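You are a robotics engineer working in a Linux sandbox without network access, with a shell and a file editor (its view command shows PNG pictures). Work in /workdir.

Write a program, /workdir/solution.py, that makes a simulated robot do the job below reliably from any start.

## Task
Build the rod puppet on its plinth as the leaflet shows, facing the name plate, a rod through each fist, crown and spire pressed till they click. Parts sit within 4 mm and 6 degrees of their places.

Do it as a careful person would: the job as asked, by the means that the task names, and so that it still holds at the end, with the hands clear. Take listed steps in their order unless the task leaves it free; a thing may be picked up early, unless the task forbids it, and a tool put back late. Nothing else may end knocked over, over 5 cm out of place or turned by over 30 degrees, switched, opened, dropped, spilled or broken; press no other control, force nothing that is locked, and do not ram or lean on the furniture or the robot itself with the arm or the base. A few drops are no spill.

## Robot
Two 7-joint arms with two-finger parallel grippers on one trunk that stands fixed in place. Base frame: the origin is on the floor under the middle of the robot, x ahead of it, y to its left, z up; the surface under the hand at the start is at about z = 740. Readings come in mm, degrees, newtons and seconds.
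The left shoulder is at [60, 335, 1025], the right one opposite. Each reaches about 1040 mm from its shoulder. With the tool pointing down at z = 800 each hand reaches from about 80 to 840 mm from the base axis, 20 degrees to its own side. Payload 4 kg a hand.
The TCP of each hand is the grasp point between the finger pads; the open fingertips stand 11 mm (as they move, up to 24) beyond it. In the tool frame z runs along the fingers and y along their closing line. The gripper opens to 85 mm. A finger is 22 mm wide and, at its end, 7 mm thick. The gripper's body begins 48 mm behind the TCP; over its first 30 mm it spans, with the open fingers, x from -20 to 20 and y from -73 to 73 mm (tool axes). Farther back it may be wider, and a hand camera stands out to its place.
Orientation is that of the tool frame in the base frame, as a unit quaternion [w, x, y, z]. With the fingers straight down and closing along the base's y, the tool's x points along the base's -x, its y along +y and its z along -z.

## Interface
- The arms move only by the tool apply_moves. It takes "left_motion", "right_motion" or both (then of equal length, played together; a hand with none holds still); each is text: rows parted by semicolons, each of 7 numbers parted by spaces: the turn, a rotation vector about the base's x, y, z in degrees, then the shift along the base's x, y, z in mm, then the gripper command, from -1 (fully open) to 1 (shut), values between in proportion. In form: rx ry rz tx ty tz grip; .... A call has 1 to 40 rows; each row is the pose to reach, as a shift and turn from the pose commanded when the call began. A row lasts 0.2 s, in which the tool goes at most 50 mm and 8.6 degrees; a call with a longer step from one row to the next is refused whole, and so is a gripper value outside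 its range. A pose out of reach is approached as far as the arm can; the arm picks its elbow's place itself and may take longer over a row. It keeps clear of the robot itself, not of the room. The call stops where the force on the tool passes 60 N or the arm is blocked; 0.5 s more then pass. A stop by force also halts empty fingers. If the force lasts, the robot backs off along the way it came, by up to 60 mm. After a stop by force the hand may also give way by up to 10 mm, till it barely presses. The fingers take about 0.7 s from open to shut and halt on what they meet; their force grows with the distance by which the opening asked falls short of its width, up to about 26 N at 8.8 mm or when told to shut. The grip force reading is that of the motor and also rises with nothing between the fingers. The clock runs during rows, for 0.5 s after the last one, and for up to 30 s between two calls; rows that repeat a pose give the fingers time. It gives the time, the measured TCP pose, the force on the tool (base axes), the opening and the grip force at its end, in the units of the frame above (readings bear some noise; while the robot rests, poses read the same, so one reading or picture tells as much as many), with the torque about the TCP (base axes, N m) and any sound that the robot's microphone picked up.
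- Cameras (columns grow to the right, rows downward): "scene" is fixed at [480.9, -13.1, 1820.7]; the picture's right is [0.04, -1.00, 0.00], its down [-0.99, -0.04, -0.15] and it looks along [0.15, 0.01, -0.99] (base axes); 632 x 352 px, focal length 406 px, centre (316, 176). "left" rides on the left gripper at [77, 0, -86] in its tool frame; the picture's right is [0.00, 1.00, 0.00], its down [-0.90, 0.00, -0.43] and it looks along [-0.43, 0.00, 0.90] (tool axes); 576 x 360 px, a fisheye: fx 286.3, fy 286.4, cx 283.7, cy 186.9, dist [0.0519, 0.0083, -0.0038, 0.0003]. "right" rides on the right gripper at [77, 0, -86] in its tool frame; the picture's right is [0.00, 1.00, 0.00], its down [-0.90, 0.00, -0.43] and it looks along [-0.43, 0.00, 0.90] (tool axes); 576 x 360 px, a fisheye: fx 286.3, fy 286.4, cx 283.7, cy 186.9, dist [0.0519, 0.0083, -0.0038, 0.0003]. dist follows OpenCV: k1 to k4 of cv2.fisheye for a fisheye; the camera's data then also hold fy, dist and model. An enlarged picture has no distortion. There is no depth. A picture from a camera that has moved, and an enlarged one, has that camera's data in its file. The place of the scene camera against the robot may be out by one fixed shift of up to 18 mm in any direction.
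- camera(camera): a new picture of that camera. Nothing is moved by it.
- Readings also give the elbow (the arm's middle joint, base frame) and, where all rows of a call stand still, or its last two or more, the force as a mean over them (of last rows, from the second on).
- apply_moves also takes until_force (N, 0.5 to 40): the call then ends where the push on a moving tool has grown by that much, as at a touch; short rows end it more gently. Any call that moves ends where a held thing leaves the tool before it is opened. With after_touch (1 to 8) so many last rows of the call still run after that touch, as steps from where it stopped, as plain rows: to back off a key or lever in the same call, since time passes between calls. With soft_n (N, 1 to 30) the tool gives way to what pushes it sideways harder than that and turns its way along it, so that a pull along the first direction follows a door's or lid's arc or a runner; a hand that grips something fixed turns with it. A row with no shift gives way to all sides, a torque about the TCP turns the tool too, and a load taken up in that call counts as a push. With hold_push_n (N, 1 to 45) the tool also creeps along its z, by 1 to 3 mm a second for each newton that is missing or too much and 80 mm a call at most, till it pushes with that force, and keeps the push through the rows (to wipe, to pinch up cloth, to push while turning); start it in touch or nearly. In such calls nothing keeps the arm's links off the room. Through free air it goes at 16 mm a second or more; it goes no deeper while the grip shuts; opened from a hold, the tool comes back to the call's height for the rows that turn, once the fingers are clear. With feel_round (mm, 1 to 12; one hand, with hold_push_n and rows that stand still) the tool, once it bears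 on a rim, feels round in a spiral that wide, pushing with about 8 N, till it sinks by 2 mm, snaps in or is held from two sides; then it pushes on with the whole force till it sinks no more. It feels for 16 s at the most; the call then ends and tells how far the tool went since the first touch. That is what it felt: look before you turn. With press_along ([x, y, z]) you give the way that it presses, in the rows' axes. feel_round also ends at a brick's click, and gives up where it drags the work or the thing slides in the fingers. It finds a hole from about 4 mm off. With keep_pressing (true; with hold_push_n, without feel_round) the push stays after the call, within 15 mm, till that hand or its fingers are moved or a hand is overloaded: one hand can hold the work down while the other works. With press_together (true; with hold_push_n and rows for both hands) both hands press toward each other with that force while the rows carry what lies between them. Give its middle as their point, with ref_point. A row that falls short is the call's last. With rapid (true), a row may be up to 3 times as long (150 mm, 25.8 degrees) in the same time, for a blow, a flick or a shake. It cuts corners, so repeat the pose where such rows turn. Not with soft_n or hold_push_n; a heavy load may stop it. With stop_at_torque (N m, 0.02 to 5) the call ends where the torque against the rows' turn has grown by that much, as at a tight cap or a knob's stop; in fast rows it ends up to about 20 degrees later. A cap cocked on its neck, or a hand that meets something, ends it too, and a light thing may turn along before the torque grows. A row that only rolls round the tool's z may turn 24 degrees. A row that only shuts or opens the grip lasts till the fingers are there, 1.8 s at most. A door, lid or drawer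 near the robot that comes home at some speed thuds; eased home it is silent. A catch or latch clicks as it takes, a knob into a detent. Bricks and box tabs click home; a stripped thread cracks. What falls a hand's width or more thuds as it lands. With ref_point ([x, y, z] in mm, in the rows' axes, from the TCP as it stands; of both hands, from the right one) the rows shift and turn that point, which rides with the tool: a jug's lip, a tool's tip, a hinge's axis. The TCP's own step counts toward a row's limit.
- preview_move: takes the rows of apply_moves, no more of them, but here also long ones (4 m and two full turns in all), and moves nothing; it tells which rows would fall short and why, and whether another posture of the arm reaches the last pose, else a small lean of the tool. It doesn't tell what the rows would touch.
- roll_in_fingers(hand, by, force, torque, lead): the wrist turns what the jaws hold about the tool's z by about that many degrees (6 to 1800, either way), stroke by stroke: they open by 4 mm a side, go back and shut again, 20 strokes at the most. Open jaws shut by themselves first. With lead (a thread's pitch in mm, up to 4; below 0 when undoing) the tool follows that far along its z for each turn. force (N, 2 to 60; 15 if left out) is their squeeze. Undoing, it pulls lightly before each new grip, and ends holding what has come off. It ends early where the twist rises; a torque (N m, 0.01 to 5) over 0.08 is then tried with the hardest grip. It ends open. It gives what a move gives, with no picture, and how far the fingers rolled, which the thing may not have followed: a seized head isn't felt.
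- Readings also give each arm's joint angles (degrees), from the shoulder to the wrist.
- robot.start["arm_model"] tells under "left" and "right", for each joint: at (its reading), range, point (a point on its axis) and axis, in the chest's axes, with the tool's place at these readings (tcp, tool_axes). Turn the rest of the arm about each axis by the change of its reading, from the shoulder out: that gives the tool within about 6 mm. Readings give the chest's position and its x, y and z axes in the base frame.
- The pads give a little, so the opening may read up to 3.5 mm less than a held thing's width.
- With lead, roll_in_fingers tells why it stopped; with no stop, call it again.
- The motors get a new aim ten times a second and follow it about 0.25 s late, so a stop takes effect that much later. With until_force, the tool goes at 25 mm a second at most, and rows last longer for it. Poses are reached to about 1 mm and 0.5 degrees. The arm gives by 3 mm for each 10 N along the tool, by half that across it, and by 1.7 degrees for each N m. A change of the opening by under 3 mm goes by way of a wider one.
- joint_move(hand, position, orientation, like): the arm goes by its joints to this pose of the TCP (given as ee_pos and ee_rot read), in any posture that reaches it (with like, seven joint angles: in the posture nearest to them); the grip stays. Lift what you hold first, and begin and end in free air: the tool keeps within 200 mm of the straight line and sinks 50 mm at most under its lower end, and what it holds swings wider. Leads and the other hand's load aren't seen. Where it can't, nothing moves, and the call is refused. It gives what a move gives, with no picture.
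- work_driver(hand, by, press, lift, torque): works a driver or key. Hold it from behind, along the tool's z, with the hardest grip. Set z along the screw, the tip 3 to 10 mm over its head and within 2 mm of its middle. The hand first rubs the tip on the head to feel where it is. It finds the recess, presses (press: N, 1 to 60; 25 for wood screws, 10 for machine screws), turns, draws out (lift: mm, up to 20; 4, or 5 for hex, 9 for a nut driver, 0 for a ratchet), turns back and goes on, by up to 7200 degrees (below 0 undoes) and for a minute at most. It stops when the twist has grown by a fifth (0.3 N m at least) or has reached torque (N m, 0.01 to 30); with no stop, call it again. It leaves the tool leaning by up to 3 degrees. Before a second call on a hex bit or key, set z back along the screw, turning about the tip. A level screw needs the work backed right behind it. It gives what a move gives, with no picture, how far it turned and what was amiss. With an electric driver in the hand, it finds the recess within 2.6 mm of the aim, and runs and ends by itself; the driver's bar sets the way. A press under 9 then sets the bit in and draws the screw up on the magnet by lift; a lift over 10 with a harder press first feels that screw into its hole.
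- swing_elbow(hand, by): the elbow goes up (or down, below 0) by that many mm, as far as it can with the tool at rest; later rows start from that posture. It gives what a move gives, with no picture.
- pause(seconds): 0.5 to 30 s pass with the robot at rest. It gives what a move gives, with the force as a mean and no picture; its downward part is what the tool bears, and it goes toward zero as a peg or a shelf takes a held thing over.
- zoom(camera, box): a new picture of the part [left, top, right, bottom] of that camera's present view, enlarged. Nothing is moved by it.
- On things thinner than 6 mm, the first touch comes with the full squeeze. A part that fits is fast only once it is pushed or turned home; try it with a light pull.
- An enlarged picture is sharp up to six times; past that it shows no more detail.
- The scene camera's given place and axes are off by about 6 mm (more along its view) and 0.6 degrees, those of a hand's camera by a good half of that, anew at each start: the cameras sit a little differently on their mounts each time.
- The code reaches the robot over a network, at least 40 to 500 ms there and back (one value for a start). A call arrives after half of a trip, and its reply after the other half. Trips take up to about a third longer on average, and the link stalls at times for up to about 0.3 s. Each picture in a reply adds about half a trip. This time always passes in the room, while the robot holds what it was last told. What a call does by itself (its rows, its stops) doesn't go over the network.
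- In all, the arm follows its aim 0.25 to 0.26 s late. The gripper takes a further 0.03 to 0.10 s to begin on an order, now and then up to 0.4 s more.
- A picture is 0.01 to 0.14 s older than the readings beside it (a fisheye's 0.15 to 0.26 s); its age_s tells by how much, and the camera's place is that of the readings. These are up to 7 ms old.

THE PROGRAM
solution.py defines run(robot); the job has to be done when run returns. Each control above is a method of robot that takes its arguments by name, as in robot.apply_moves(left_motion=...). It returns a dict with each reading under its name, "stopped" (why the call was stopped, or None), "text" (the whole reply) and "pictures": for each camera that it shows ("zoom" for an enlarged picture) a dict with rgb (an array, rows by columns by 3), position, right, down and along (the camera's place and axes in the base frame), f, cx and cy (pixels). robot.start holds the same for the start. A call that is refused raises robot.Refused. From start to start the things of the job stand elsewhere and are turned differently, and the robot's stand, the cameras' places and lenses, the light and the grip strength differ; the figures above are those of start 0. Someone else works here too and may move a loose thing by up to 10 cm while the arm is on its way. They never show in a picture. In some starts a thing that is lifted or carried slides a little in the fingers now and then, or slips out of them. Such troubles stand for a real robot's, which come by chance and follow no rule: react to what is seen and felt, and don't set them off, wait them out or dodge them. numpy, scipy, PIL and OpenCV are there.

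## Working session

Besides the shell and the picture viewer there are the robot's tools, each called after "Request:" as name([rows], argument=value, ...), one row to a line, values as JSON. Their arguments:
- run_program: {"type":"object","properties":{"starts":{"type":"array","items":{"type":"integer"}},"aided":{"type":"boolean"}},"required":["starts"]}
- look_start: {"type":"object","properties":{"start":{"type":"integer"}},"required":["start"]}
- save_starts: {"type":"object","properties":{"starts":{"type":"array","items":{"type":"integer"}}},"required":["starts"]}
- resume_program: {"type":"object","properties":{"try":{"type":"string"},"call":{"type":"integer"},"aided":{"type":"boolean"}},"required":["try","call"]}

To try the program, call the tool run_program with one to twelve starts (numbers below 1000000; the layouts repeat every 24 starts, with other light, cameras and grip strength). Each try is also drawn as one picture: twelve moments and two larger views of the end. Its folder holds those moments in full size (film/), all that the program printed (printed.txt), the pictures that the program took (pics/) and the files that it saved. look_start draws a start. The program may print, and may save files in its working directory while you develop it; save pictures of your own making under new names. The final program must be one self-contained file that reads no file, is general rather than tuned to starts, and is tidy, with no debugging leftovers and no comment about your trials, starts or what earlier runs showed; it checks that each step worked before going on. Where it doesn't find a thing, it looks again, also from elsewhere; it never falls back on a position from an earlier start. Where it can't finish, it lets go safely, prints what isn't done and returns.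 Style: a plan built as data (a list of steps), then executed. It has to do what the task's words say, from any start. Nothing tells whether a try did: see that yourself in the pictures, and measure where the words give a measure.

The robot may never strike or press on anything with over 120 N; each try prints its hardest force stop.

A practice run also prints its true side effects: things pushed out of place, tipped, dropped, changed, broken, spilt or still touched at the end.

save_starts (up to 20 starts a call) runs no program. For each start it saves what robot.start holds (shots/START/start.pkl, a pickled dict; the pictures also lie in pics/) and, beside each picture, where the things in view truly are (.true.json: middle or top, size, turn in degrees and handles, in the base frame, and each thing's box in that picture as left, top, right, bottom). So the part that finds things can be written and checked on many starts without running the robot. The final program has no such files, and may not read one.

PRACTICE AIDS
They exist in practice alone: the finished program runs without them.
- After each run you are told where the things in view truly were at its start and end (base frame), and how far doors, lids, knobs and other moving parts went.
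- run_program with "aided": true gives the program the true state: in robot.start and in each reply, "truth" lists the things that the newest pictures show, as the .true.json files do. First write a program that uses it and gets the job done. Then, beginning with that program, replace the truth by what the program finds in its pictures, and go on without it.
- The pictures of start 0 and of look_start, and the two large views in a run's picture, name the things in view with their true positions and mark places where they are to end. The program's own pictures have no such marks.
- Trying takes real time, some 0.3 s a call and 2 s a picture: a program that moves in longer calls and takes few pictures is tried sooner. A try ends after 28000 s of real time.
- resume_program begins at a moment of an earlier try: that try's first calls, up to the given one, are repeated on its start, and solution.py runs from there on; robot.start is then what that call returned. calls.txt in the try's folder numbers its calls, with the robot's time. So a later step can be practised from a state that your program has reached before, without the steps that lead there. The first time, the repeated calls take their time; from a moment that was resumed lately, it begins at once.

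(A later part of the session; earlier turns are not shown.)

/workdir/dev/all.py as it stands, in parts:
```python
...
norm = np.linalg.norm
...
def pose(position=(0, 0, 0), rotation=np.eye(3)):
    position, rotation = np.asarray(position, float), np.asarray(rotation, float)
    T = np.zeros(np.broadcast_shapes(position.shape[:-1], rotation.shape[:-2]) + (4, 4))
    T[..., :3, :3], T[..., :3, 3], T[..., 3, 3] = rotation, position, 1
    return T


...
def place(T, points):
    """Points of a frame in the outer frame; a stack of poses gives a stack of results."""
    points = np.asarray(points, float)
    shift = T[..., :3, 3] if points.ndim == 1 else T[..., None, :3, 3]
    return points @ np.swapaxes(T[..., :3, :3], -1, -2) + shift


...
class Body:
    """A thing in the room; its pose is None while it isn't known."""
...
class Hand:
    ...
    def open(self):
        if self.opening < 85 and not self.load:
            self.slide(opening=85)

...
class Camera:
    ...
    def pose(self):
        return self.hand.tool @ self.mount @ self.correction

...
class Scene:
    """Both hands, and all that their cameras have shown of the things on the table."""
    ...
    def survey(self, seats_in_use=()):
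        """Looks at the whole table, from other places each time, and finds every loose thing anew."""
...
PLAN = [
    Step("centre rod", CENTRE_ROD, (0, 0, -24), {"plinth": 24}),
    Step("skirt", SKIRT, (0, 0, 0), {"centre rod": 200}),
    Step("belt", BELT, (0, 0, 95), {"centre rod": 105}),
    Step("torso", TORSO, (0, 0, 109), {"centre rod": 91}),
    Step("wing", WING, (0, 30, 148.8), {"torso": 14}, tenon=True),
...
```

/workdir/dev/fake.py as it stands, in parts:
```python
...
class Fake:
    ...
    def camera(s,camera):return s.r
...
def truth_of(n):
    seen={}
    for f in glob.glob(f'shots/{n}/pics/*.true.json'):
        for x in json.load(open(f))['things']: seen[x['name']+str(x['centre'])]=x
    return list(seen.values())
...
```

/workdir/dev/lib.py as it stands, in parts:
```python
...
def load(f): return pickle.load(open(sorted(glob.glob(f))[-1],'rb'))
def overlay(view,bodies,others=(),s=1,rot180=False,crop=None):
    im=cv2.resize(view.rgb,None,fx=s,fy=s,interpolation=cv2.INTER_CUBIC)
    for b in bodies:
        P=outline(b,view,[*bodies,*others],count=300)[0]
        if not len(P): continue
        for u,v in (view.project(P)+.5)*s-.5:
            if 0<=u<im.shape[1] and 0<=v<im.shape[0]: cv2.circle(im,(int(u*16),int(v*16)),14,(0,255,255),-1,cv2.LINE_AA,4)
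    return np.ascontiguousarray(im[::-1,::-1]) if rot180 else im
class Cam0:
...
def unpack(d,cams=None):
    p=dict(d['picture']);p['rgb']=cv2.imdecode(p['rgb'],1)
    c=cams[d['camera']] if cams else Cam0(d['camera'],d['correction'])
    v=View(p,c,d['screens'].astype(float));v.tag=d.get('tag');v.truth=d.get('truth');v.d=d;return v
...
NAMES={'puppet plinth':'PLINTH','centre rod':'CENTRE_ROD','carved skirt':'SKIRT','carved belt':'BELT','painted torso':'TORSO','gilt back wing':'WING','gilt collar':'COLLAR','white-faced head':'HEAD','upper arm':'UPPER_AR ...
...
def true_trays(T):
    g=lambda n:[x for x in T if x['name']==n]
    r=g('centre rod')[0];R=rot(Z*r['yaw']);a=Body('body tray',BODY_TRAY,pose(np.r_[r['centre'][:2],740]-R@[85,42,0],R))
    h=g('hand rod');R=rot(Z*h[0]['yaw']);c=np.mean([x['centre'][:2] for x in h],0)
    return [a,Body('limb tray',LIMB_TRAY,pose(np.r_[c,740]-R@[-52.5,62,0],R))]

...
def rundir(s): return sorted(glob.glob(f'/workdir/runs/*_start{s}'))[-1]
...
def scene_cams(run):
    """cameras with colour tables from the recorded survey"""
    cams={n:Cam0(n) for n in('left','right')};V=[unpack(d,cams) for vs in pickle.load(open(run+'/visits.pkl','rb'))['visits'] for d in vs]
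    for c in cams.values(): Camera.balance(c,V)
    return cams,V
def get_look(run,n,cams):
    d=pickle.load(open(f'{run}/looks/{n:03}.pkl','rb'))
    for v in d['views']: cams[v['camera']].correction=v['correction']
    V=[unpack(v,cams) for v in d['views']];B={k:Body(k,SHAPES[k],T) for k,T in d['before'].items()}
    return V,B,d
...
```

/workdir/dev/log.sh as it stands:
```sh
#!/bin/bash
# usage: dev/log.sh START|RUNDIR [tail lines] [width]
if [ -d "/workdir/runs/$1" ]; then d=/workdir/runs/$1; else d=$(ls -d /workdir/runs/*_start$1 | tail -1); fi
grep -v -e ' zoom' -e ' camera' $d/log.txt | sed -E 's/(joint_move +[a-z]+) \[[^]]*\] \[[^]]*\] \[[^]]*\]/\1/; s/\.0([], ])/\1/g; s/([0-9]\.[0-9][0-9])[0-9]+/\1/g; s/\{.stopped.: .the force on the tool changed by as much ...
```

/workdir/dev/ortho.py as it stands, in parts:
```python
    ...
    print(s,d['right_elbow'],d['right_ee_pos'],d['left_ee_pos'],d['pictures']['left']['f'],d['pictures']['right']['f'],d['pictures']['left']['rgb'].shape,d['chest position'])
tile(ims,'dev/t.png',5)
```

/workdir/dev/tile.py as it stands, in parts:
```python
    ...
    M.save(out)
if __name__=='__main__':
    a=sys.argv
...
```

```bash
cd /workdir; dev/log.sh 9 400 170 | sed -n '/surveyed/,/===== 2/p'
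```

```text
 # surveyed; missing: []
 # > pickings centre rod
 # < pickings cpu 11
 # > watch right
87 206s jm right -> [486.1,-190.6,1060.4] [0.4,0.6,0.5] 85.4 2 
88 209s jm right -> [778.8,-106.3,938.5] [0.2,0.4,0] 85.4 2 
89 210s pause 0.5 -> [0.2,0.5,0] [-1.2,0.1,0.8] 
92 215s jm left -> [801.5,145.9,934.6] [-0.3,-0.5,0.7] 85 1 
93 216s pause 0.5 -> [0,0.4,-0.2] [0.1,-0.2,-0.3] 
 # look 1: centre rod m=0.91 L=398 d=[-0.9 0.8 -0.8] r=[-0.2 -0.4 0.1] E=[-0.4 1.1 1.4] tilt 0/0
 # grasp at [-2. -2. 116.] z=[0.35 0.35 -0.87] y=[0.71 -0.71 0. ] w=9.8; world z=[0.27 -0.43 -0.86]
 # > grip left centre rod
96 219s mv L 6r -0.2 -0.4 0.1 5.3 -9.7 -22.6 0.5 -> [806.1,136.3,912.5] [0.1,0,0.1] 20.1 
97 221s mv L 8r 0 0 0 8.5 -13.7 -27.7 0.5 5 -> [816.3,121.1,884.9] [0.1,-0.9,-0.8] 20.1 
98 223s mv L 5r 0 0 0 1 -1.9 -7.1 0.5 5 -> [816.9,120.7,877.7] [-0.1,1.1,-0.2] 20.1 
99 224s mv L 2r 0 0 0 0 0 0 1 -> [816.3,120.7,877.3] [-0.3,0.3,0.3] 10 
100 227s mv L 12r 0 0 0 0 0 65 1 -> [815,119,941.9] [0,-0.5,-0.1] 10 
 # > fit_part centre rod left
 # > watch right
101 230s jm right -> [637.8,-265.6,874.8] [-0.3,-0.4,-0.1] 85.4 2 
102 233s jm left -> [713.8,-36.9,955.2] [0.3,0.3,-0.8] 10 1 
103 235s jm left -> [722.2,-61.2,913.1] [0.4,0.9,-1.1] 10 1 
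 # > enter centre rod left plinth
 # > sight centre rod left plinth
104 236s pause 0.5 -> [-0.9,0.3,-0.3] [-0.5,0.4,-0.3] 
 # look 2: centre rod m=0.68 L=659 d=[0.3 -0.1 0.1] r=[0.3 0.1 0.4] E=[0.1 0.7 1.2] tilt 0/0
 # look 2: plinth m=0.95 L=1538 d=[-0.1 0.5 -1. ] r=[0. 0. -0.] E=[0. 0.8 0.8] yaw0 tilt 0/0
 # doubt 0.28
109 241s mv L 12r -0.2 0 0 -0.1 0.6 -21.4 1 4 -> [721.3,-60.6,891.1] [0.1,-0.2,0.8] 10 
110 242s mv L 4r -0.3 0 0 0.9 0.1 -2.5 1 4 -> [723.5,-59.9,887.9] [-0.9,0.2,0.1] 10 
111 243s pause 0.5 -> [-0.5,-0.3,0.5] [-0.6,0.3,-0.8] 
112 247s mv L 12r 0.2 -0.2 -0.1 -1.4 -0.5 -7.5 1 4 -> [721,-60.7,881.9] [0.7,1.5,1.7] 10 
113 249s mv L 5r -0.1 0.2 0 1.2 0.2 -12.3 1 4 -> [722,-61.4,868.5] [0,0.9,1.4] 10 
114 253s mv L 12r 0 0 0.1 0.2 0.9 -7.4 1 4 -> [722.7,-60.1,862.3] [-1.1,-0.8,0.8] 10 
115 254s mv L 3r 0 0 0 0 0 0 0.5 -> [723.1,-59.4,862.3] [1.2,-0.2,-0.2] 19.6 
116 256s mv L 7r 0 0 0 -4.2 11.9 21.6 0.5 8 -> [719.5,-48.5,884.4] [0,1.4,1] 19.6 
117 258s mv L 4r 0 0 0 -6.8 19 34.6 0.5 -> [713.1,-30.2,918.3] [0,0,0.1] 19.6 
 # > check centre rod
118 259s pause 0.5 -> [0.9,-0.4,0.4] [-0.1,0.4,-0.8] 
 # look 3: centre rod m=0.80 L=938 d=[-0.6 -0.1 -0.3] r=[0.6 -0.1 -0.1] E=[-0.1 1.6 1.3] tilt 0/0
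 # ===== 1 skirt call 122 sim 259 real 217 cpu 73 mem 442
123 263s mv L 2r 0 0 0 0 0 0 -1 -> [713.7,-29.2,917.9] [0.2,-0.3,0.6] 85.2 
 # > pickings skirt
 # < pickings cpu 13
 # > watch right
124 278s jm right -> [595.8,-105,880.3] [0.1,0.2,0.7] 85.4 1 
125 279s pause 0.5 -> [-0.3,-0.4,0] [0.3,0.2,-0.5] 
128 284s jm left -> [682.1,117.8,934.3] [0.6,0.8,0.6] 85.2 1 
129 286s jm left -> [628.1,167.5,830.5] [0.2,0.6,-0.2] 85.2 1 
130 287s pause 0.5 -> [-0.5,-0.2,-0.2] [0.3,0.6,0.2] 
 # look 4: skirt m=0.94 L=708 d=[0.2 1. -1.4] r=[-0.3 -0.2 1. ] E=[0.4 0.9 1.5] tilt 0/0
 # grasp at [-0. -1. 56.] z=[0.22 0.84 -0.5 ] y=[0.97 -0.26 -0. ] w=55.4; world z=[-0.28 -0.82 -0.5 ]
 # > grip left skirt
133 290s mv L 6r -0.3 -0.2 1 -8 -19 -14.1 -0.5 -> [621.3,148.2,816.1] [0.1,0,-0.4] 66.1 
134 292s mv L 8r 0 0 0 -9 -26.2 -16 -0.5 5 -> [611,121.2,801.1] [0.2,-0.1,-0.3] 66.1 
135 293s mv L 5r 0 0 0 -2.2 -6.1 -4.4 -0.5 5 -> [608.8,115.9,796.5] [-0.2,0.4,0.6] 66.1 
136 295s mv L 2r 0 0 0 0 0 0 1 -> [609.2,115.9,796.5] [0.4,-0.3,-0.5] 55.9 
137 298s mv L 12r 0 0 0 0 0 65 1 -> [609.6,116,861.4] [0.3,-0.8,-1] 55.9 
 # > fit_part skirt left
 # > watch right
138 303s jm right -> [702.1,-269.5,1098.3] [0.4,0.2,-0.5] 85.4 1 
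139 306s jm left -> [720.9,-19.4,1076] [-0.4,0.2,-1.5] 55 2 
140 307s jm left -> [724.3,-62.3,1050.8] [0.5,-0.1,-0.3] 55 1 
 # > enter skirt left centre rod
 # > sight skirt left centre rod
141 308s pause 0.5 -> [-0.6,0,-0.5] [0.9,0.1,-0.2] 
 # look 5: skirt m=0.87 L=1054 d=[0.1 0.7 -1.5] r=[-0.1 -1.4 -0. ] E=[-0.5 0.3 0.6] tilt 1/1
 # look 5: centre rod m=0.94 L=437 d=[0.2 -0.6 -0.5] r=[-0.1 -0.1 -0.2] E=[0.1 1. 0.7] tilt 0/0
 # doubt 2.10
146 313s mv L 6r -0.1 1.4 0 -0.5 -1.2 -11.9 1 4 -> [724.5,-62.9,1038.8] [-0.6,0,-0.2] 55 
 # > sight skirt left centre rod
147 314s pause 0.5 -> [0.6,-0.6,-1.2] [0.3,0.7,-0.7] 
 # look 6: skirt m=0.87 L=1055 d=[-0.1 0.3 -0.3] r=[0.1 0. 0.4] E=[0.3 0.9 0.2] tilt 0/0
 # look 6: centre rod m=0.98 L=364 d=[0.1 -0. 0. ] r=[0. -0. -0.] E=[0.2 0.9 0.7] tilt 0/0
 # doubt 2.18
 # > watch right
152 321s jm right -> [605.7,-109.5,1166.2] [0.1,-0.6,0.4] 85.4 1 
153 323s jm right -> [594.7,-48.4,1166.8] [-0.5,-0.3,-0.3] 85.4 1 
 # > sight skirt left centre rod
154 324s pause 0.5 -> [-0.2,-0.3,-0.8] [-0.2,0.4,0.3] 
 # look 7: skirt m=0.88 L=2072 d=[0.1 -0.4 -0.2] r=[0.1 0.1 0.4] E=[0.4 0.5 -0.1] tilt 0/0
 # look 7: centre rod m=0.99 L=681 d=[-0.1 0.1 0. ] r=[0.2 0.1 -0. ] E=[0.1 1.1 0.7] tilt 0/0
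 # doubt 0.19
159 330s mv L 5r -0.1 0.2 0 -0.6 -0.7 -6.7 1 4 -> [723.7,-64.1,1033.3] [0.5,0.7,-0.7] 55 
160 332s mv L 6r 0.2 0 0 0.2 0.5 -4 1 4 -> [723.8,-64.3,1028.5] [0.4,0.2,-1] 55 
161 333s pause 0.5 -> [0.7,0.2,0.1] [0.9,-0.1,1] 
162 336s mv L 12r 0.2 0 0 0 0.7 -7.5 1 4 -> [723.7,-62.4,1021] [0.7,-0.1,-1.3] 55 
 # < enter cpu 8
163 345s mv L 40r -0.2 -0.2 0 0.7 -0.4 -186.7 1 4 -> [723.6,-63,835.5] [-0.3,0,-1.9] 55 
164 348s mv L 15r -0.2 -0.3 0.1 0.8 0.2 -9.7 1 4 -> [724.9,-63.4,828] [-0.2,-1.5,1.3] 55 {'stopped': "stopped in row 14 (left hand): the force on the tool changed by as m
165 350s mv L 3r 0 0 0 0 0 0 -0.5 -> [724.8,-63.4,828] [-0.9,0.4,0.2] 64.6 
166 352s mv L 7r 0 0 0 -1.7 21.6 12.5 -0.5 8 -> [723,-42.1,841.7] [0.3,-1,0.1] 64.6 
167 353s mv L 4r 0 0 0 -2.6 34.5 20 -0.5 -> [721.2,-5.9,861.3] [0.4,-1.1,-0.8] 64.6 
 # < fit_part cpu 9
 # > check skirt
168 354s pause 0.5 -> [0,0.4,0.4] [-0.2,0.2,0.1] 
 # look 8: skirt m=0.95 L=1258 d=[0.3 0.2 -0.4] r=[0.2 0.2 -0. ] E=[0.2 0.2 0.6] tilt 0/0
 # look 8: centre rod m=0.98 L=380 d=[0.8 0.1 -0.4] r=[-0.2 0.4 0.1] E=[0.9 0.1 0.4] tilt 0/0
 # ===== 2 belt call 172 sim 354 real 308 cpu 98 mem 442
 # surveyed; missing: ['wing']
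 # > pickings wing
 # !! pickings Lost the wing wasn't found
376 726s jm left -> [457.5,464,1072] [-0.1,0,-0.5] 85.3 2 
377 728s jm right -> [542.9,-459,1037.8] [0.7,-0.1,0.7] 85.4 4 
378 730s jm right -> [500.1,-433.8,1062.2] [0.4,-1,-0.1] 85.4 7 
 # ===== end call 378 sim 730 real 624 cpu 163 mem 442
```

View /workdir/runs/016_start9/film.png

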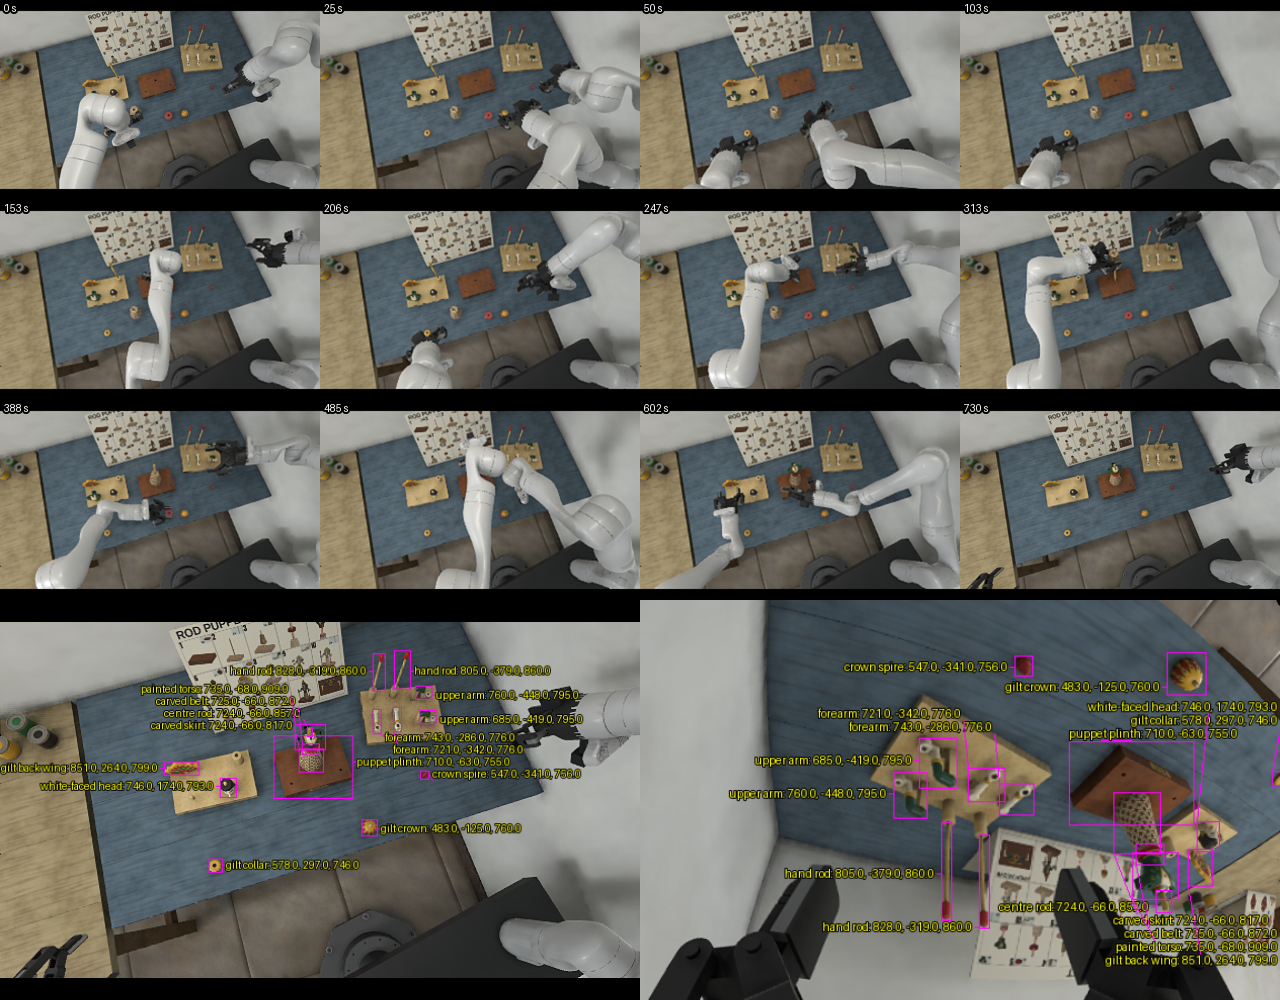

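```bash
cd /workdir; ls -l --time-style=full-iso runs/016_start9 | awk '{print $7,$9}' | cut -c1-8,19- | tr '\n' ';'; echo; dev/log.sh 9 400 230 | sed -n '/===== 3/,/surveyed/p' | grep -v -e pause -e 'jm ' | head -75
```

```text
 ;00:00:00 calls.txt;22:28:00 film;00:00:00 film.png;22:27:39 log.txt;22:26:07 looks;22:27:17 pics;22:27:32 printed.txt;22:17:13 solution.py;22:17:15 state_00.pkl;22:20:52 state_01.pkl;22:22:23 state_02.pkl;22:23:30 state_03.pkl;22:25:41 state_04.pkl;22:19:47 visits.pkl;22:27:32 visits2.pkl;
 # ===== 3 torso call 217 sim 431 real 375 cpu 110 mem 442
218 436s mv L 2r 0 0 0 0 0 0 -1 -> [718,2.6,923.8] [-0.1,0,0.5] 85.2 
 # > pickings torso
 # > watch right
 # look 13: torso m=0.90 L=1148 d=[-0.7 -0.1 -0.2] r=[-0.3 0. 0.1] E=[-1.1 0.6 2.3] yaw0 tilt 0/0
 # grasp at [0. -2. 50.] z=[0. 0.5 -0.87] y=[1. 0. 0.] w=75.6; world z=[0.49 -0.12 -0.86]
 # > grip left torso
228 454s mv L 6r -0.3 0 0.1 11.6 -2.6 -21.8 -1 -> [751.5,281.4,847.2] [-0.6,0.8,0.1] 85.2 
229 456s mv L 8r 0 0 0 15.7 -3.7 -27.7 -1 5 -> [768.2,278.3,819.4] [0.1,0.1,0.2] 85.2 
230 458s mv L 5r 0 0 0 3.2 -1.8 -6.9 -1 5 -> [770.6,275.4,812.6] [0.1,0.2,-0.5] 85.2 
231 460s mv L 2r 0 0 0 0 0 0 1 -> [770.7,275.8,813.2] [0.4,-0.7,2.7] 75.9 
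232 463s mv L 12r 0 0 0 0 0 65 1 -> [772.2,275.7,877.3] [1.1,-0.2,0.4] 75.9 
 # > fit_part torso left
 # > watch right
 # > enter torso left centre rod
 # > sight torso left centre rod
 # look 14: torso m=0.85 L=1916 d=[0.7 -0.3 -0.7] r=[0.7 -0.1 -0.3] E=[-0.8 1.4 1.6] yaw+0 tilt 1/0
 # look 14: centre rod m=0.92 L=295 d=[-0.8 0.4 0.6] r=[-0.7 -0.3 -0. ] E=[0.1 0.6 0.4] tilt 1/1
 # doubt 2.14
241 477s mv L 7r -0.9 0.3 0.5 -3.3 2.5 -12.6 1 4 -> [719.3,-63.4,1033.5] [1.2,0,0] 75.9 
 # > sight torso left centre rod
 # look 15: torso m=0.86 L=1923 d=[-0.2 0.1 -0. ] r=[0.4 -0.1 -0. ] E=[-1. 0.7 1.8] yaw0 tilt 0/1
 # look 15: centre rod m=0.98 L=268 d=[-0. 0.1 0.1] r=[-0.3 -0. -0. ] E=[0.1 0.8 0.5] tilt 1/1
 # doubt 1.36
 # > watch right
 # > sight torso left centre rod
 # look 16: torso m=0.87 L=3768 d=[-0.2 -0.1 0.2] r=[-1. 0.5 0.2] E=[-1.2 0.6 1.7] yaw+0 tilt 1/1
 # look 16: centre rod m=0.95 L=608 d=[-0.2 -0.4 0.4] r=[0.7 0.2 0. ] E=[-0.1 0.3 0.9] tilt 1/1
 # doubt 0.13
254 495s mv L 5r 0.6 -0.6 -0.2 -0.2 -0.3 -6.9 1 4 -> [718.7,-63.6,1025.3] [-0.4,-0.2,0.2] 75.9 
255 496s mv L 3r 0.4 0.2 -0.1 0.5 -0.1 -1.9 1 4 -> [719.3,-63,1024.3] [-0.4,0.5,0.7] 75.9 
257 501s mv L 14r -0.3 -0.1 -0.2 -0.2 -0.8 -9 1 4 -> [718.6,-63.3,1015.8] [-0.1,0.9,0.1] 75.9 
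 # < enter cpu 6
258 506s mv L 21r 0.1 0 0.2 2.1 -2 -78.4 1 4 -> [720.6,-65.9,937] [-0.1,-0.1,-0.5] 75.9 
259 509s mv L 13r 0 -0.1 0.3 0.1 0.6 -8.1 1 4 -> [720.9,-65.7,932.5] [1.4,0,0.7] 75.9 {'stopped': "stopped in row 13 (left hand): the force on the tool changed by as much as was asked; the commanded pose now lies on the row's line
 # > sight torso left centre rod
 # look 17: torso m=0.86 L=1893 d=[-0.2 -0.1 -0.2] r=[0.1 0.2 0.1] E=[-0.7 0.4 2. ] yaw+0 tilt 0/0
 # look 17: centre rod m=0.65 L=143 d=[0.8 -0.9 -0.4] r=[0.5 0.4 -0.1] E=[-0.3 0.4 0.5] tilt 0/0
 # doubt 0.40
266 519s mv L 24r 0 0 0 0 0 113.5 1 10 -> [720.5,-66.6,1046.7] [0.3,0.4,-0.6] 75.9 
 # !! fit_part Trouble the torso sticks above its seat
 # < fit_part cpu 9
 # > fit_part torso left
 # > watch right
 # > enter torso left centre rod
 # > sight torso left centre rod
 # look 18: torso m=0.84 L=1974 d=[-0.8 -0.1 0.5] r=[-0.1 1.4 0.1] E=[-1.6 1. 2.2] yaw0 tilt 1/0
 # look 18: centre rod m=0.96 L=338 d=[0.4 0.1 0.9] r=[0.2 1. 0.1] E=[0.1 0.5 1.4] tilt 1/0
 # doubt 2.92
274 528s mv L 7r 0.3 -1.2 0 3 -1.8 -13.6 1 4 -> [723.4,-65.8,1034] [-0.7,0.5,-0.8] 75.9 
 # > sight torso left centre rod
 # look 19: torso m=0.87 L=1997 d=[0.5 -0.1 0.2] r=[0.1 -1.1 -0.4] E=[-1.9 0.2 2.1] yaw0 tilt 1/1
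 # look 19: centre rod m=0.96 L=336 d=[-0.1 -0. -0.1] r=[0. 0.2 0.1] E=[-0. 0.4 1.3] tilt 1/0
 # doubt 1.85
 # > watch right
 # > sight torso left centre rod
 # look 20: torso m=0.87 L=3919 d=[0.5 0. -0.3] r=[0.1 -0.2 0.1] E=[-1.5 1.1 1.9] yaw0 tilt 1/1
 # look 20: centre rod m=0.97 L=608 d=[-0.6 0. 0.8] r=[0. -1.1 0. ] E=[-0.7 0.4 2. ] tilt 0/0
 # doubt 0.15
287 548s mv L 5r -0.4 1.4 0.3 -2.8 0.1 -6.5 1 4 -> [721.1,-66.8,1026.9] [0,0.4,-0.2] 75.9 
288 549s mv L 4r 0 0.1 0.3 -0.5 1 -2.6 1 4 -> [720.3,-65.3,1025] [-0.1,0.1,0] 75.9 
290 554s mv L 14r 0.4 -0.2 -0.2 0.3 -0.4 -8.5 1 4 -> [720.2,-65.5,1015.8] [1,0,-0.9] 75.9 
 # < enter cpu 7
291 559s mv L 21r 0 0 -0.2 0.3 0 -77.5 1 4 -> [720.6,-64.8,939.1] [-0.6,0.2,-0.1] 75.9 
292 562s mv L 15r 0 0 0.3 -0.1 -0.7 -9.3 1 4 -> [720.5,-65.9,932.2] [0.2,0.2,2.2] 75.9 
293 564s mv L 3r 0 0 0 0 0 0 -1 -> [721.3,-65.8,929.3] [-0.8,-0.2,0.2] 85.2 
294 566s mv L 7r 0 0 0 -12.4 2.2 21.6 -1 8 -> [707.5,-63.3,951] [0.5,-0.1,-0.9] 85.2 
295 568s mv L 4r 0 0 0 -19.9 3.6 34.5 -1 -> [688.5,-59.4,986.8] [-0.1,1.1,-0.2] 85.2 
 # < fit_part cpu 7
 # > check torso
 # look 21: torso m=0.88 L=2242 d=[0.1 0.3 -0.1] r=[0.1 0. 0.8] E=[-0.7 0.3 1.9] yaw+0 tilt 0/0
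 # look 21: centre rod m=0.93 L=203 d=[0.2 0. -0.4] r=[-0. 0.1 -0. ] E=[-0.4 0.4 1.7] tilt 0/1
 # look 21: plinth m=0.93 L=2479 d=[-0.6 0.8 -0.7] r=[-0. -0. 0.] E=[-0.9 0.6 0.6] yaw0 tilt 0/0
 # ===== 4 wing call 300 sim 569 real 506 cpu 130 mem 442
 # > pickings wing
```

```bash
cd /workdir; ls -l --time-style=full-iso runs/016_start3 | awk '{print $7,$9}' | cut -c1-8,19- | tr '\n' ';'; echo; dev/log.sh 9 400 200 | sed -n '/===== 4/,/surveyed/p' | grep -v -e pause | grep -v -e 'jm ' | head -30; dev/log.sh 3 400 200 | grep -v -e pause -e 'jm ' -e ' mv ' | head -60
```

```text
 ;00:00:00 calls.txt;22:24:01 film;00:00:00 film.png;22:23:43 log.txt;22:22:50 looks;22:22:46 pics;22:23:21 printed.txt;22:17:08 solution.py;22:17:09 state_00.pkl;22:22:02 state_01.pkl;22:18:03 visits.pkl;22:20:53 visits2.pkl;
 # ===== 4 wing call 300 sim 569 real 506 cpu 130 mem 442
 # > pickings wing
 # > watch right
 # !! watch NoWay the right hand finds no clear way
 # < watch cpu 11
 # > pickings wing
 # > watch right
 # look 22: wing m=0.77 L=682 d=[-0.4 0.1 -1.6] r=[0.3 -0.4 0. ] E=[-0.8 0.8 1.7] yaw0 tilt 1/0
 # grasp at [0. 1. 72.] z=[0. 0.97 -0.26] y=[1. 0. -0.] w=66.1; world z=[0.94 -0.22 -0.25]
 # > grip left wing
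309 606s mv L 6r 0.3 -0.4 0 22.7 -5.6 -8.3 -0.8 -> [815.9,271.7,843.5] [-0.7,0.6,-0.4] 76.5 
310 608s mv L 8r 0 0 0 30.1 -7 -8.1 -0.8 5 -> [845.3,264.2,835.2] [-0.3,-0.3,-0.3] 76.5 
311 610s mv L 6r 0 0 0 7.8 -2 -2 -0.8 5 -> [853.9,262.6,832.8] [0,0.6,-0.8] 76.5 
312 612s mv L 2r 0 0 0 0 0 0 1 -> [860.5,261.5,859.8] [0.1,-0.3,22.2] 1.3 
313 615s mv L 4r 0 0 0 0 0 0 -0.8 -> [860.2,261.4,860.9] [0.2,-0.1,0.6] 76.5 
314 617s mv L 7r 0 0 0 -38 9 10.1 -0.8 -> [816.1,271.1,843.2] [0.6,-0.4,0.6] 76.5 
 # !! grip Lost the fingers didn't close on the wing
315 618s mv L 2r 0 0 0 0 0 0 -1 -> [816.1,271,843.2] [0.3,0.1,0] 85.3 
 # bid crown hint 0.64 [483. -125. 741.]
 # bid left hand rod hint 0.63 [806. -378. 762.]
 # bid wing hint 0.45 [851. 264. 762.]
 # bid right hand rod hint 0.6 [830. -318. 762.]
 # bid wing hint 0.45 [851. 264. 762.]
 # bid wing hint 0.45 [851. 264. 762.]
 # bid wing lying 0.37 [852. 228. 778.]
 # surveyed; missing: ['wing']
 # ===== 0 centre rod call 0 sim 0 real 0 cpu 1 mem 94
 # bid plinth standing 0.48 [680. -44. 770.]
 # surveyed; missing: ['plinth','leaflet','limb tray','body tray','centre rod','skirt','belt','torso','wing','collar','left upper arm','right upper arm','left forearm','right forearm','left hand rod',
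 # bid plinth standing 0.58 [711. -37. 768.]
 # bid body tray standing 0.58 [679. -358. 744.]
 # bid limb tray standing 0.6 [694. -358. 742.]
 # bid body tray standing 0.62 [812. 211. 742.]
 # bid head hint 0.63 [762. 179. 762.]
 # bid left hand rod hint 0.6 [756. -339. 762.]
 # bid wing hint 0.59 [870. 263. 762.]
 # bid centre rod hint 0.61 [829. 119. 761.]
 # bid right hand rod hint 0.56 [757. -274. 763.]
 # bid crown standing 0.59 [478. -8. 741.]
 # bid left upper arm standing 0.53 [668. -407. 807.]
 # surveyed; missing: []
 # > pickings centre rod
 # < pickings cpu 13
 # > watch left
 # look 1: centre rod m=0.95 L=628 d=[-0.5 0.9 0.1] r=[-0.2 -0. -0. ] E=[-1.4 -0.3 0.9] tilt 0/0
 # grasp at [6. -11. 115.] z=[-0.48 0.84 -0.26] y=[0.87 0.5 0. ] w=9.8; world z=[0.94 0.24 -0.26]
 # > grip right centre rod
 # > fit_part centre rod right
 # > watch left
 # > enter centre rod right plinth
 # > sight centre rod right plinth
 # look 2: centre rod m=0.90 L=856 d=[0.6 -0.3 0.5] r=[-0.3 -0.1 0.1] E=[-0.7 0.1 1.1] tilt 0/0
 # look 2: plinth m=0.98 L=1147 d=[0.1 0.2 -1.7] r=[-0.1 -0. 0.1] E=[-0.2 -1.1 1. ] yaw+1 tilt 0/0
 # doubt 0.15
 # > check centre rod
 # look 3: centre rod m=0.83 L=1444 d=[0.3 0.5 -0.4] r=[-0.2 0.2 0. ] E=[-0.9 0.1 1. ] tilt 0/0
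 # ===== 1 skirt call 164 sim 366 real 293 cpu 91 mem 445
 # > pickings skirt
 # < pickings cpu 14
 # > watch right
 # look 4: skirt m=0.88 L=657 d=[0.5 1.2 -0.5] r=[-0.1 0.2 -1.7] E=[0.2 0. 1.6] tilt 0/0
 # grasp at [1. -1. 56.] z=[-0.61 0.61 -0.5 ] y=[-0.71 -0.71 0. ] w=55.4; world z=[-0.38 -0.78 -0.5 ]
 # > grip left skirt
 # > fit_part skirt left
 # > watch right
 # > enter skirt left centre rod
 # > sight skirt left centre rod
 # look 5: skirt m=0.48 L=835 d=[15.7 1.6 -19.4] r=[-24.3 8.9 -5.5] E=[14.7 -5.5 -2.9] tilt 26/5
 # look 5: centre rod m=0.85 L=506 d=[-0.5 0.5 1.6] r=[0.1 -0.1 -0.1] E=[-1.3 0.6 2.6] tilt 0/0
 # !! sight Trouble the skirt can't be made out
 # < sight cpu 5
 # < enter cpu 5
 # < fit_part cpu 6
 # > hand_over skirt left
 # !! hand_over NoWay the right hand finds no clear way
 # < hand_over cpu 12
 # > hand_over skirt left
 # !! hand_over NoWay the right hand finds no clear way
 # < hand_over cpu 12
 # > set_down left
 # ===== end call 198 sim 486 real 393 cpu 138 mem 445
```

```bash
cd /workdir; cat dev/tile.py; cat > dev/v.py <<'E'
# usage: v.py RUN LOOK [before|after] [views]   draws a recorded look
from lib import *
def cams_of(run):
    return scene_cams(run)[0]
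def draw(run,n,which='after',pick=None,size=400,out='dev/t.png',cols=4,names=None):
    run=run if '/' in run else (f'runs/{run}' if '_' in run else rundir(run))
    cams={k:Cam0(k) for k in('left','right')}
    for c in cams.values(): c.colour_table=np.full((64,64,64),1023,np.uint16)
    V,B,d=get_look(run,n,cams)
    if which=='after':
        for k,T in d.get('after',{}).items(): B[k].pose=T
    bodies=[B[k] for k in names or d.get('after',{})] if which!='none' else []
    ims=[]
    for v in (V if pick is None else [V[i] for i in pick]):
        v.rgb=(255*(v.rgb/255.)**.7).astype('u1')
        im=overlay(v,bodies,[b for b in B.values() if b not in bodies]);k=size/max(im.shape[:2]);im=cv2.resize(im,None,fx=k,fy=k,interpolation=cv2.INTER_AREA)
        if v.pose[2,1]>0: im=im[::-1,::-1]
        c=np.zeros((size,size,3),'u1');c[:im.shape[0],:im.shape[1]]=im;cv2.putText(c,v.camera.name,(4,14),0,.5,(255,0,255));ims.append(c)
    cols=min(cols,len(ims));ims+=[ims[0]*0]*(-len(ims)%cols)
    cv2.imwrite(out,np.vstack([np.hstack(ims[i:i+cols]) for i in range(0,len(ims),cols)])[...,::-1])
if __name__=='__main__':
    a=sys.argv;draw(a[1],int(a[2]),a[3] if len(a)>3 else 'after',[int(i) for i in a[4].split(',')] if len(a)>4 else None,size=int(a[5]) if len(a)>5 else 340)
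E
python3 dev/v.py 016_start3 5 before; dev/log.sh 3 400 200 | sed -n '/grip left skirt/,/look 5/p' | cut -c1-150
```

```text
import sys
from PIL import Image,ImageDraw
def tile(files,out,cols=3,w=None,rot=False):
    ims=[Image.open(f).convert('RGB') if isinstance(f,str) else Image.fromarray(f) for f in files]
    if rot: ims=[i.rotate(180) for i in ims]
    if w: ims=[i.resize((w,int(i.height*w/i.width)),Image.LANCZOS) for i in ims]
    W=max(i.width for i in ims);H=max(i.height for i in ims)
    M=Image.new('RGB',(W*cols,H*((len(ims)+cols-1)//cols)))
    for k,i in enumerate(ims):
        if isinstance(files[k],str): ImageDraw.Draw(i).text((3,3),files[k].split('/')[-1][:-4],fill=(255,0,255))
        M.paste(i,((k%cols)*W,(k//cols)*H))
    M.save(out)
if __name__=='__main__':
    a=sys.argv
    tile(a[4:],a[1],abs(int(a[2])),int(a[3]) or None,int(a[2])<0)
 # > grip left skirt
175 403s mv L 6r -0.1 0.2 -1.7 -7.2 -18.9 -13.1 -0.5 -> [583.9,165.2,817] [-1.4,0.8,0] 64.8 
176 406s mv L 9r 0 0 0 -12.1 -24.9 -15.9 -0.5 5 -> [571.6,140.8,800.6] [-0.1,0.4,0.5] 64.8 
177 408s mv L 6r 0 0 0 -2.8 -6.6 -3.8 -0.5 5 -> [568.8,133.7,796.9] [-0.3,0.8,0] 64.8 
178 409s mv L 2r 0 0 0 0 0 0 1 -> [569.1,134,797.3] [-0.9,0.2,-0.2] 55 
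179 413s mv L 12r 0 0 0 0 0 65 1 -> [568.9,134,861.8] [-0.4,0.5,-1.9] 55 
 # > fit_part skirt left
 # > watch right
180 416s jm right -> [487.7,13.6,1054.8] [0.5,-0.6,-0.5] 85.3 1 
181 418s jm left -> [676.1,33.4,1070.7] [-1,0.5,-1.4] 49.2 1 
182 420s jm left -> [707.5,-33.9,1051.6] [0.1,-0.1,-1.3] 49.2 1 
 # > enter skirt left centre rod
 # > sight skirt left centre rod
183 422s pause 0.5 -> [0.4,0.2,-0.5] [-0.3,0.4,1] 
 # look 5: skirt m=0.48 L=835 d=[15.7 1.6 -19.4] r=[-24.3 8.9 -5.5] E=[14.7 -5.5 -2.9] tilt 26/5
```

View /workdir/dev/t.png

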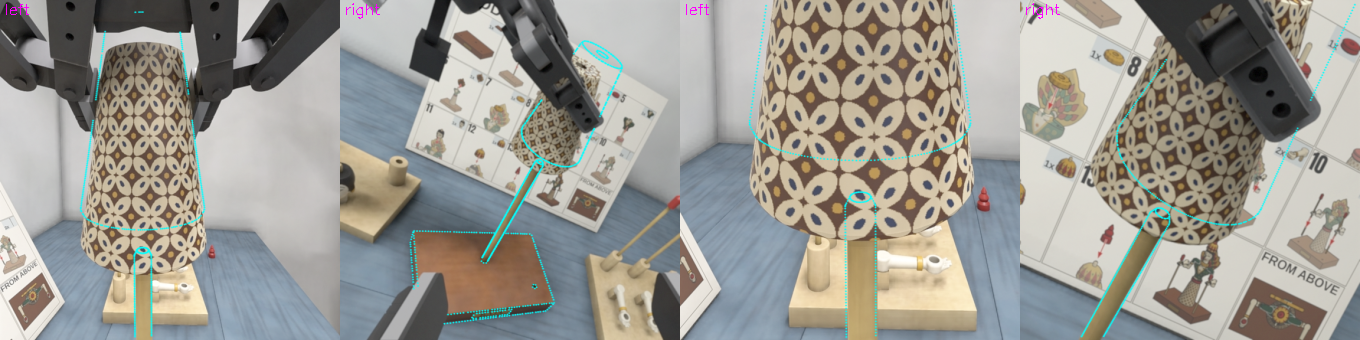

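```bash
cd /workdir; cat > dev/replay.py <<'E'
# replays a recorded survey offline: replay.py RUN [visits file]
from fake import *
def replay(run,name='visits.pkl',verbose=True,hook=None):
    run=f'runs/{run}' if '_' in run else rundir(run);n=int(run.split('start')[1])
    rec=pickle.load(open(f'{run}/{name}','rb'));robot=Fake(n%24)
    sc=Scene(robot,[Body(s.name,s.shape) for s in PLAN]);cams={h.side:h.camera for h in sc.hands}
    for h in sc.hands: h.go=lambda *a,**k:0;h.camera.name=h.side
    visits=iter(rec['visits'])
    sc._pictures=lambda *a:[unpack(d,cams) for d in next(visits,[])]
    T=[x for x in truth_of(n%24) if x['name'] in NAMES];bids=[]
    def err(body,P):
        c=[x for x in T if globals()[NAMES[x['name']]] is body.shape]
        if P is None: return 999
        if not c:
            if body in sc.trays: return norm((true_trays(T)[1-sc.trays.index(body)].pose-P)[:3,3])
            return 0
        return min(norm(place(P,body.shape.centre)-x['centre']) for x in c)
    bid=sc._bid
    def spy(evidence,body,hints,lying):
        q,P=bid(evidence,body,hints,lying)
        if q>.2: bids.append((body.name,'hint' if hints else 'lying' if lying else 'stand',round(q,2),round(err(body,P))))
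        return q,P
    sc._bid=spy;t=time.time()
    if hook: hook(sc)
    try: sc.survey()
    except Lost as e: print(e)
    if verbose:
        print(run,f'{time.time()-t:.0f}s missing',[b.name for b in sc.things if b.pose is None],'errors',{b.name:round(err(b,b.pose)) for b in sc.known if err(b,b.pose)>3})
        print('  true ',*[f'{a}/{b[0]} {q}' for a,b,q,e in bids if e<15 and q<.7],sep=', ')
        print('  false',*[f'{a}/{b[0]} {q} ({e})' for a,b,q,e in bids if e>=15 and q>.35],sep=', ')
    return sc,bids
if __name__=='__main__':
    for a in sys.argv[1:]: replay(*a.split(':'))
E
(python3 dev/replay.py 016_start3:visits2.pkl 015_start5 > /tmp/a.txt 2>&1 &); python3 dev/replay.py 016_start3 016_start9 014_start19; sleep 5; cat /tmp/a.txt
```

```text
the plinth wasn't found
runs/016_start3 5s missing ['plinth', 'leaflet', 'limb tray', 'body tray', 'centre rod', 'skirt', 'belt', 'torso', 'wing', 'collar', 'left upper arm', 'right upper arm', 'left forearm', 'right forearm', 'left hand rod', 'right hand rod', 'head', 'crown', 'spire'] errors {}
  true , plinth/s 0.48
  false
runs/016_start9 53s missing [] errors {'body tray': 3, 'wing': 3}
  true , plinth/s 0.69, limb tray/s 0.64, body tray/s 0.64, left hand rod/h 0.64, wing/h 0.59, centre rod/h 0.66, right hand rod/h 0.61, crown/s 0.58, belt/s 0.69
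  false, body tray/s 0.61 (582)
runs/014_start19 58s missing [] errors {'collar': 365}
  true , limb tray/s 0.62, body tray/s 0.68, wing/h 0.58, crown/s 0.62
  false, body tray/s 0.58 (567), collar/s 0.62 (365)
runs/016_start3 55s missing ['leaflet'] errors {'plinth': 3, 'body tray': 3, 'collar': 222, 'left upper arm': 4, 'right upper arm': 4, 'left forearm': 3, 'right forearm': 3, 'left hand rod': 3, 'right hand rod': 3}
  true , plinth/s 0.64, limb tray/s 0.6, leaflet/s 0.3, body tray/s 0.62, leaflet/s 0.23, leaflet/s 0.23, head/h 0.63, left hand rod/h 0.59, wing/h 0.59, centre rod/h 0.58, right hand rod/h 0.55, crown/s 0.58, left upper arm/s 0.52
  false, body tray/s 0.58 (586), collar/s 0.6 (222)
runs/015_start5 53s missing ['right upper arm'] errors {}
  true , plinth/s 0.57, limb tray/s 0.68, leaflet/s 0.61, body tray/s 0.65, left hand rod/h 0.68, wing/h 0.6, right hand rod/h 0.67, crown/s 0.65
  false, body tray/s 0.63 (572)
```

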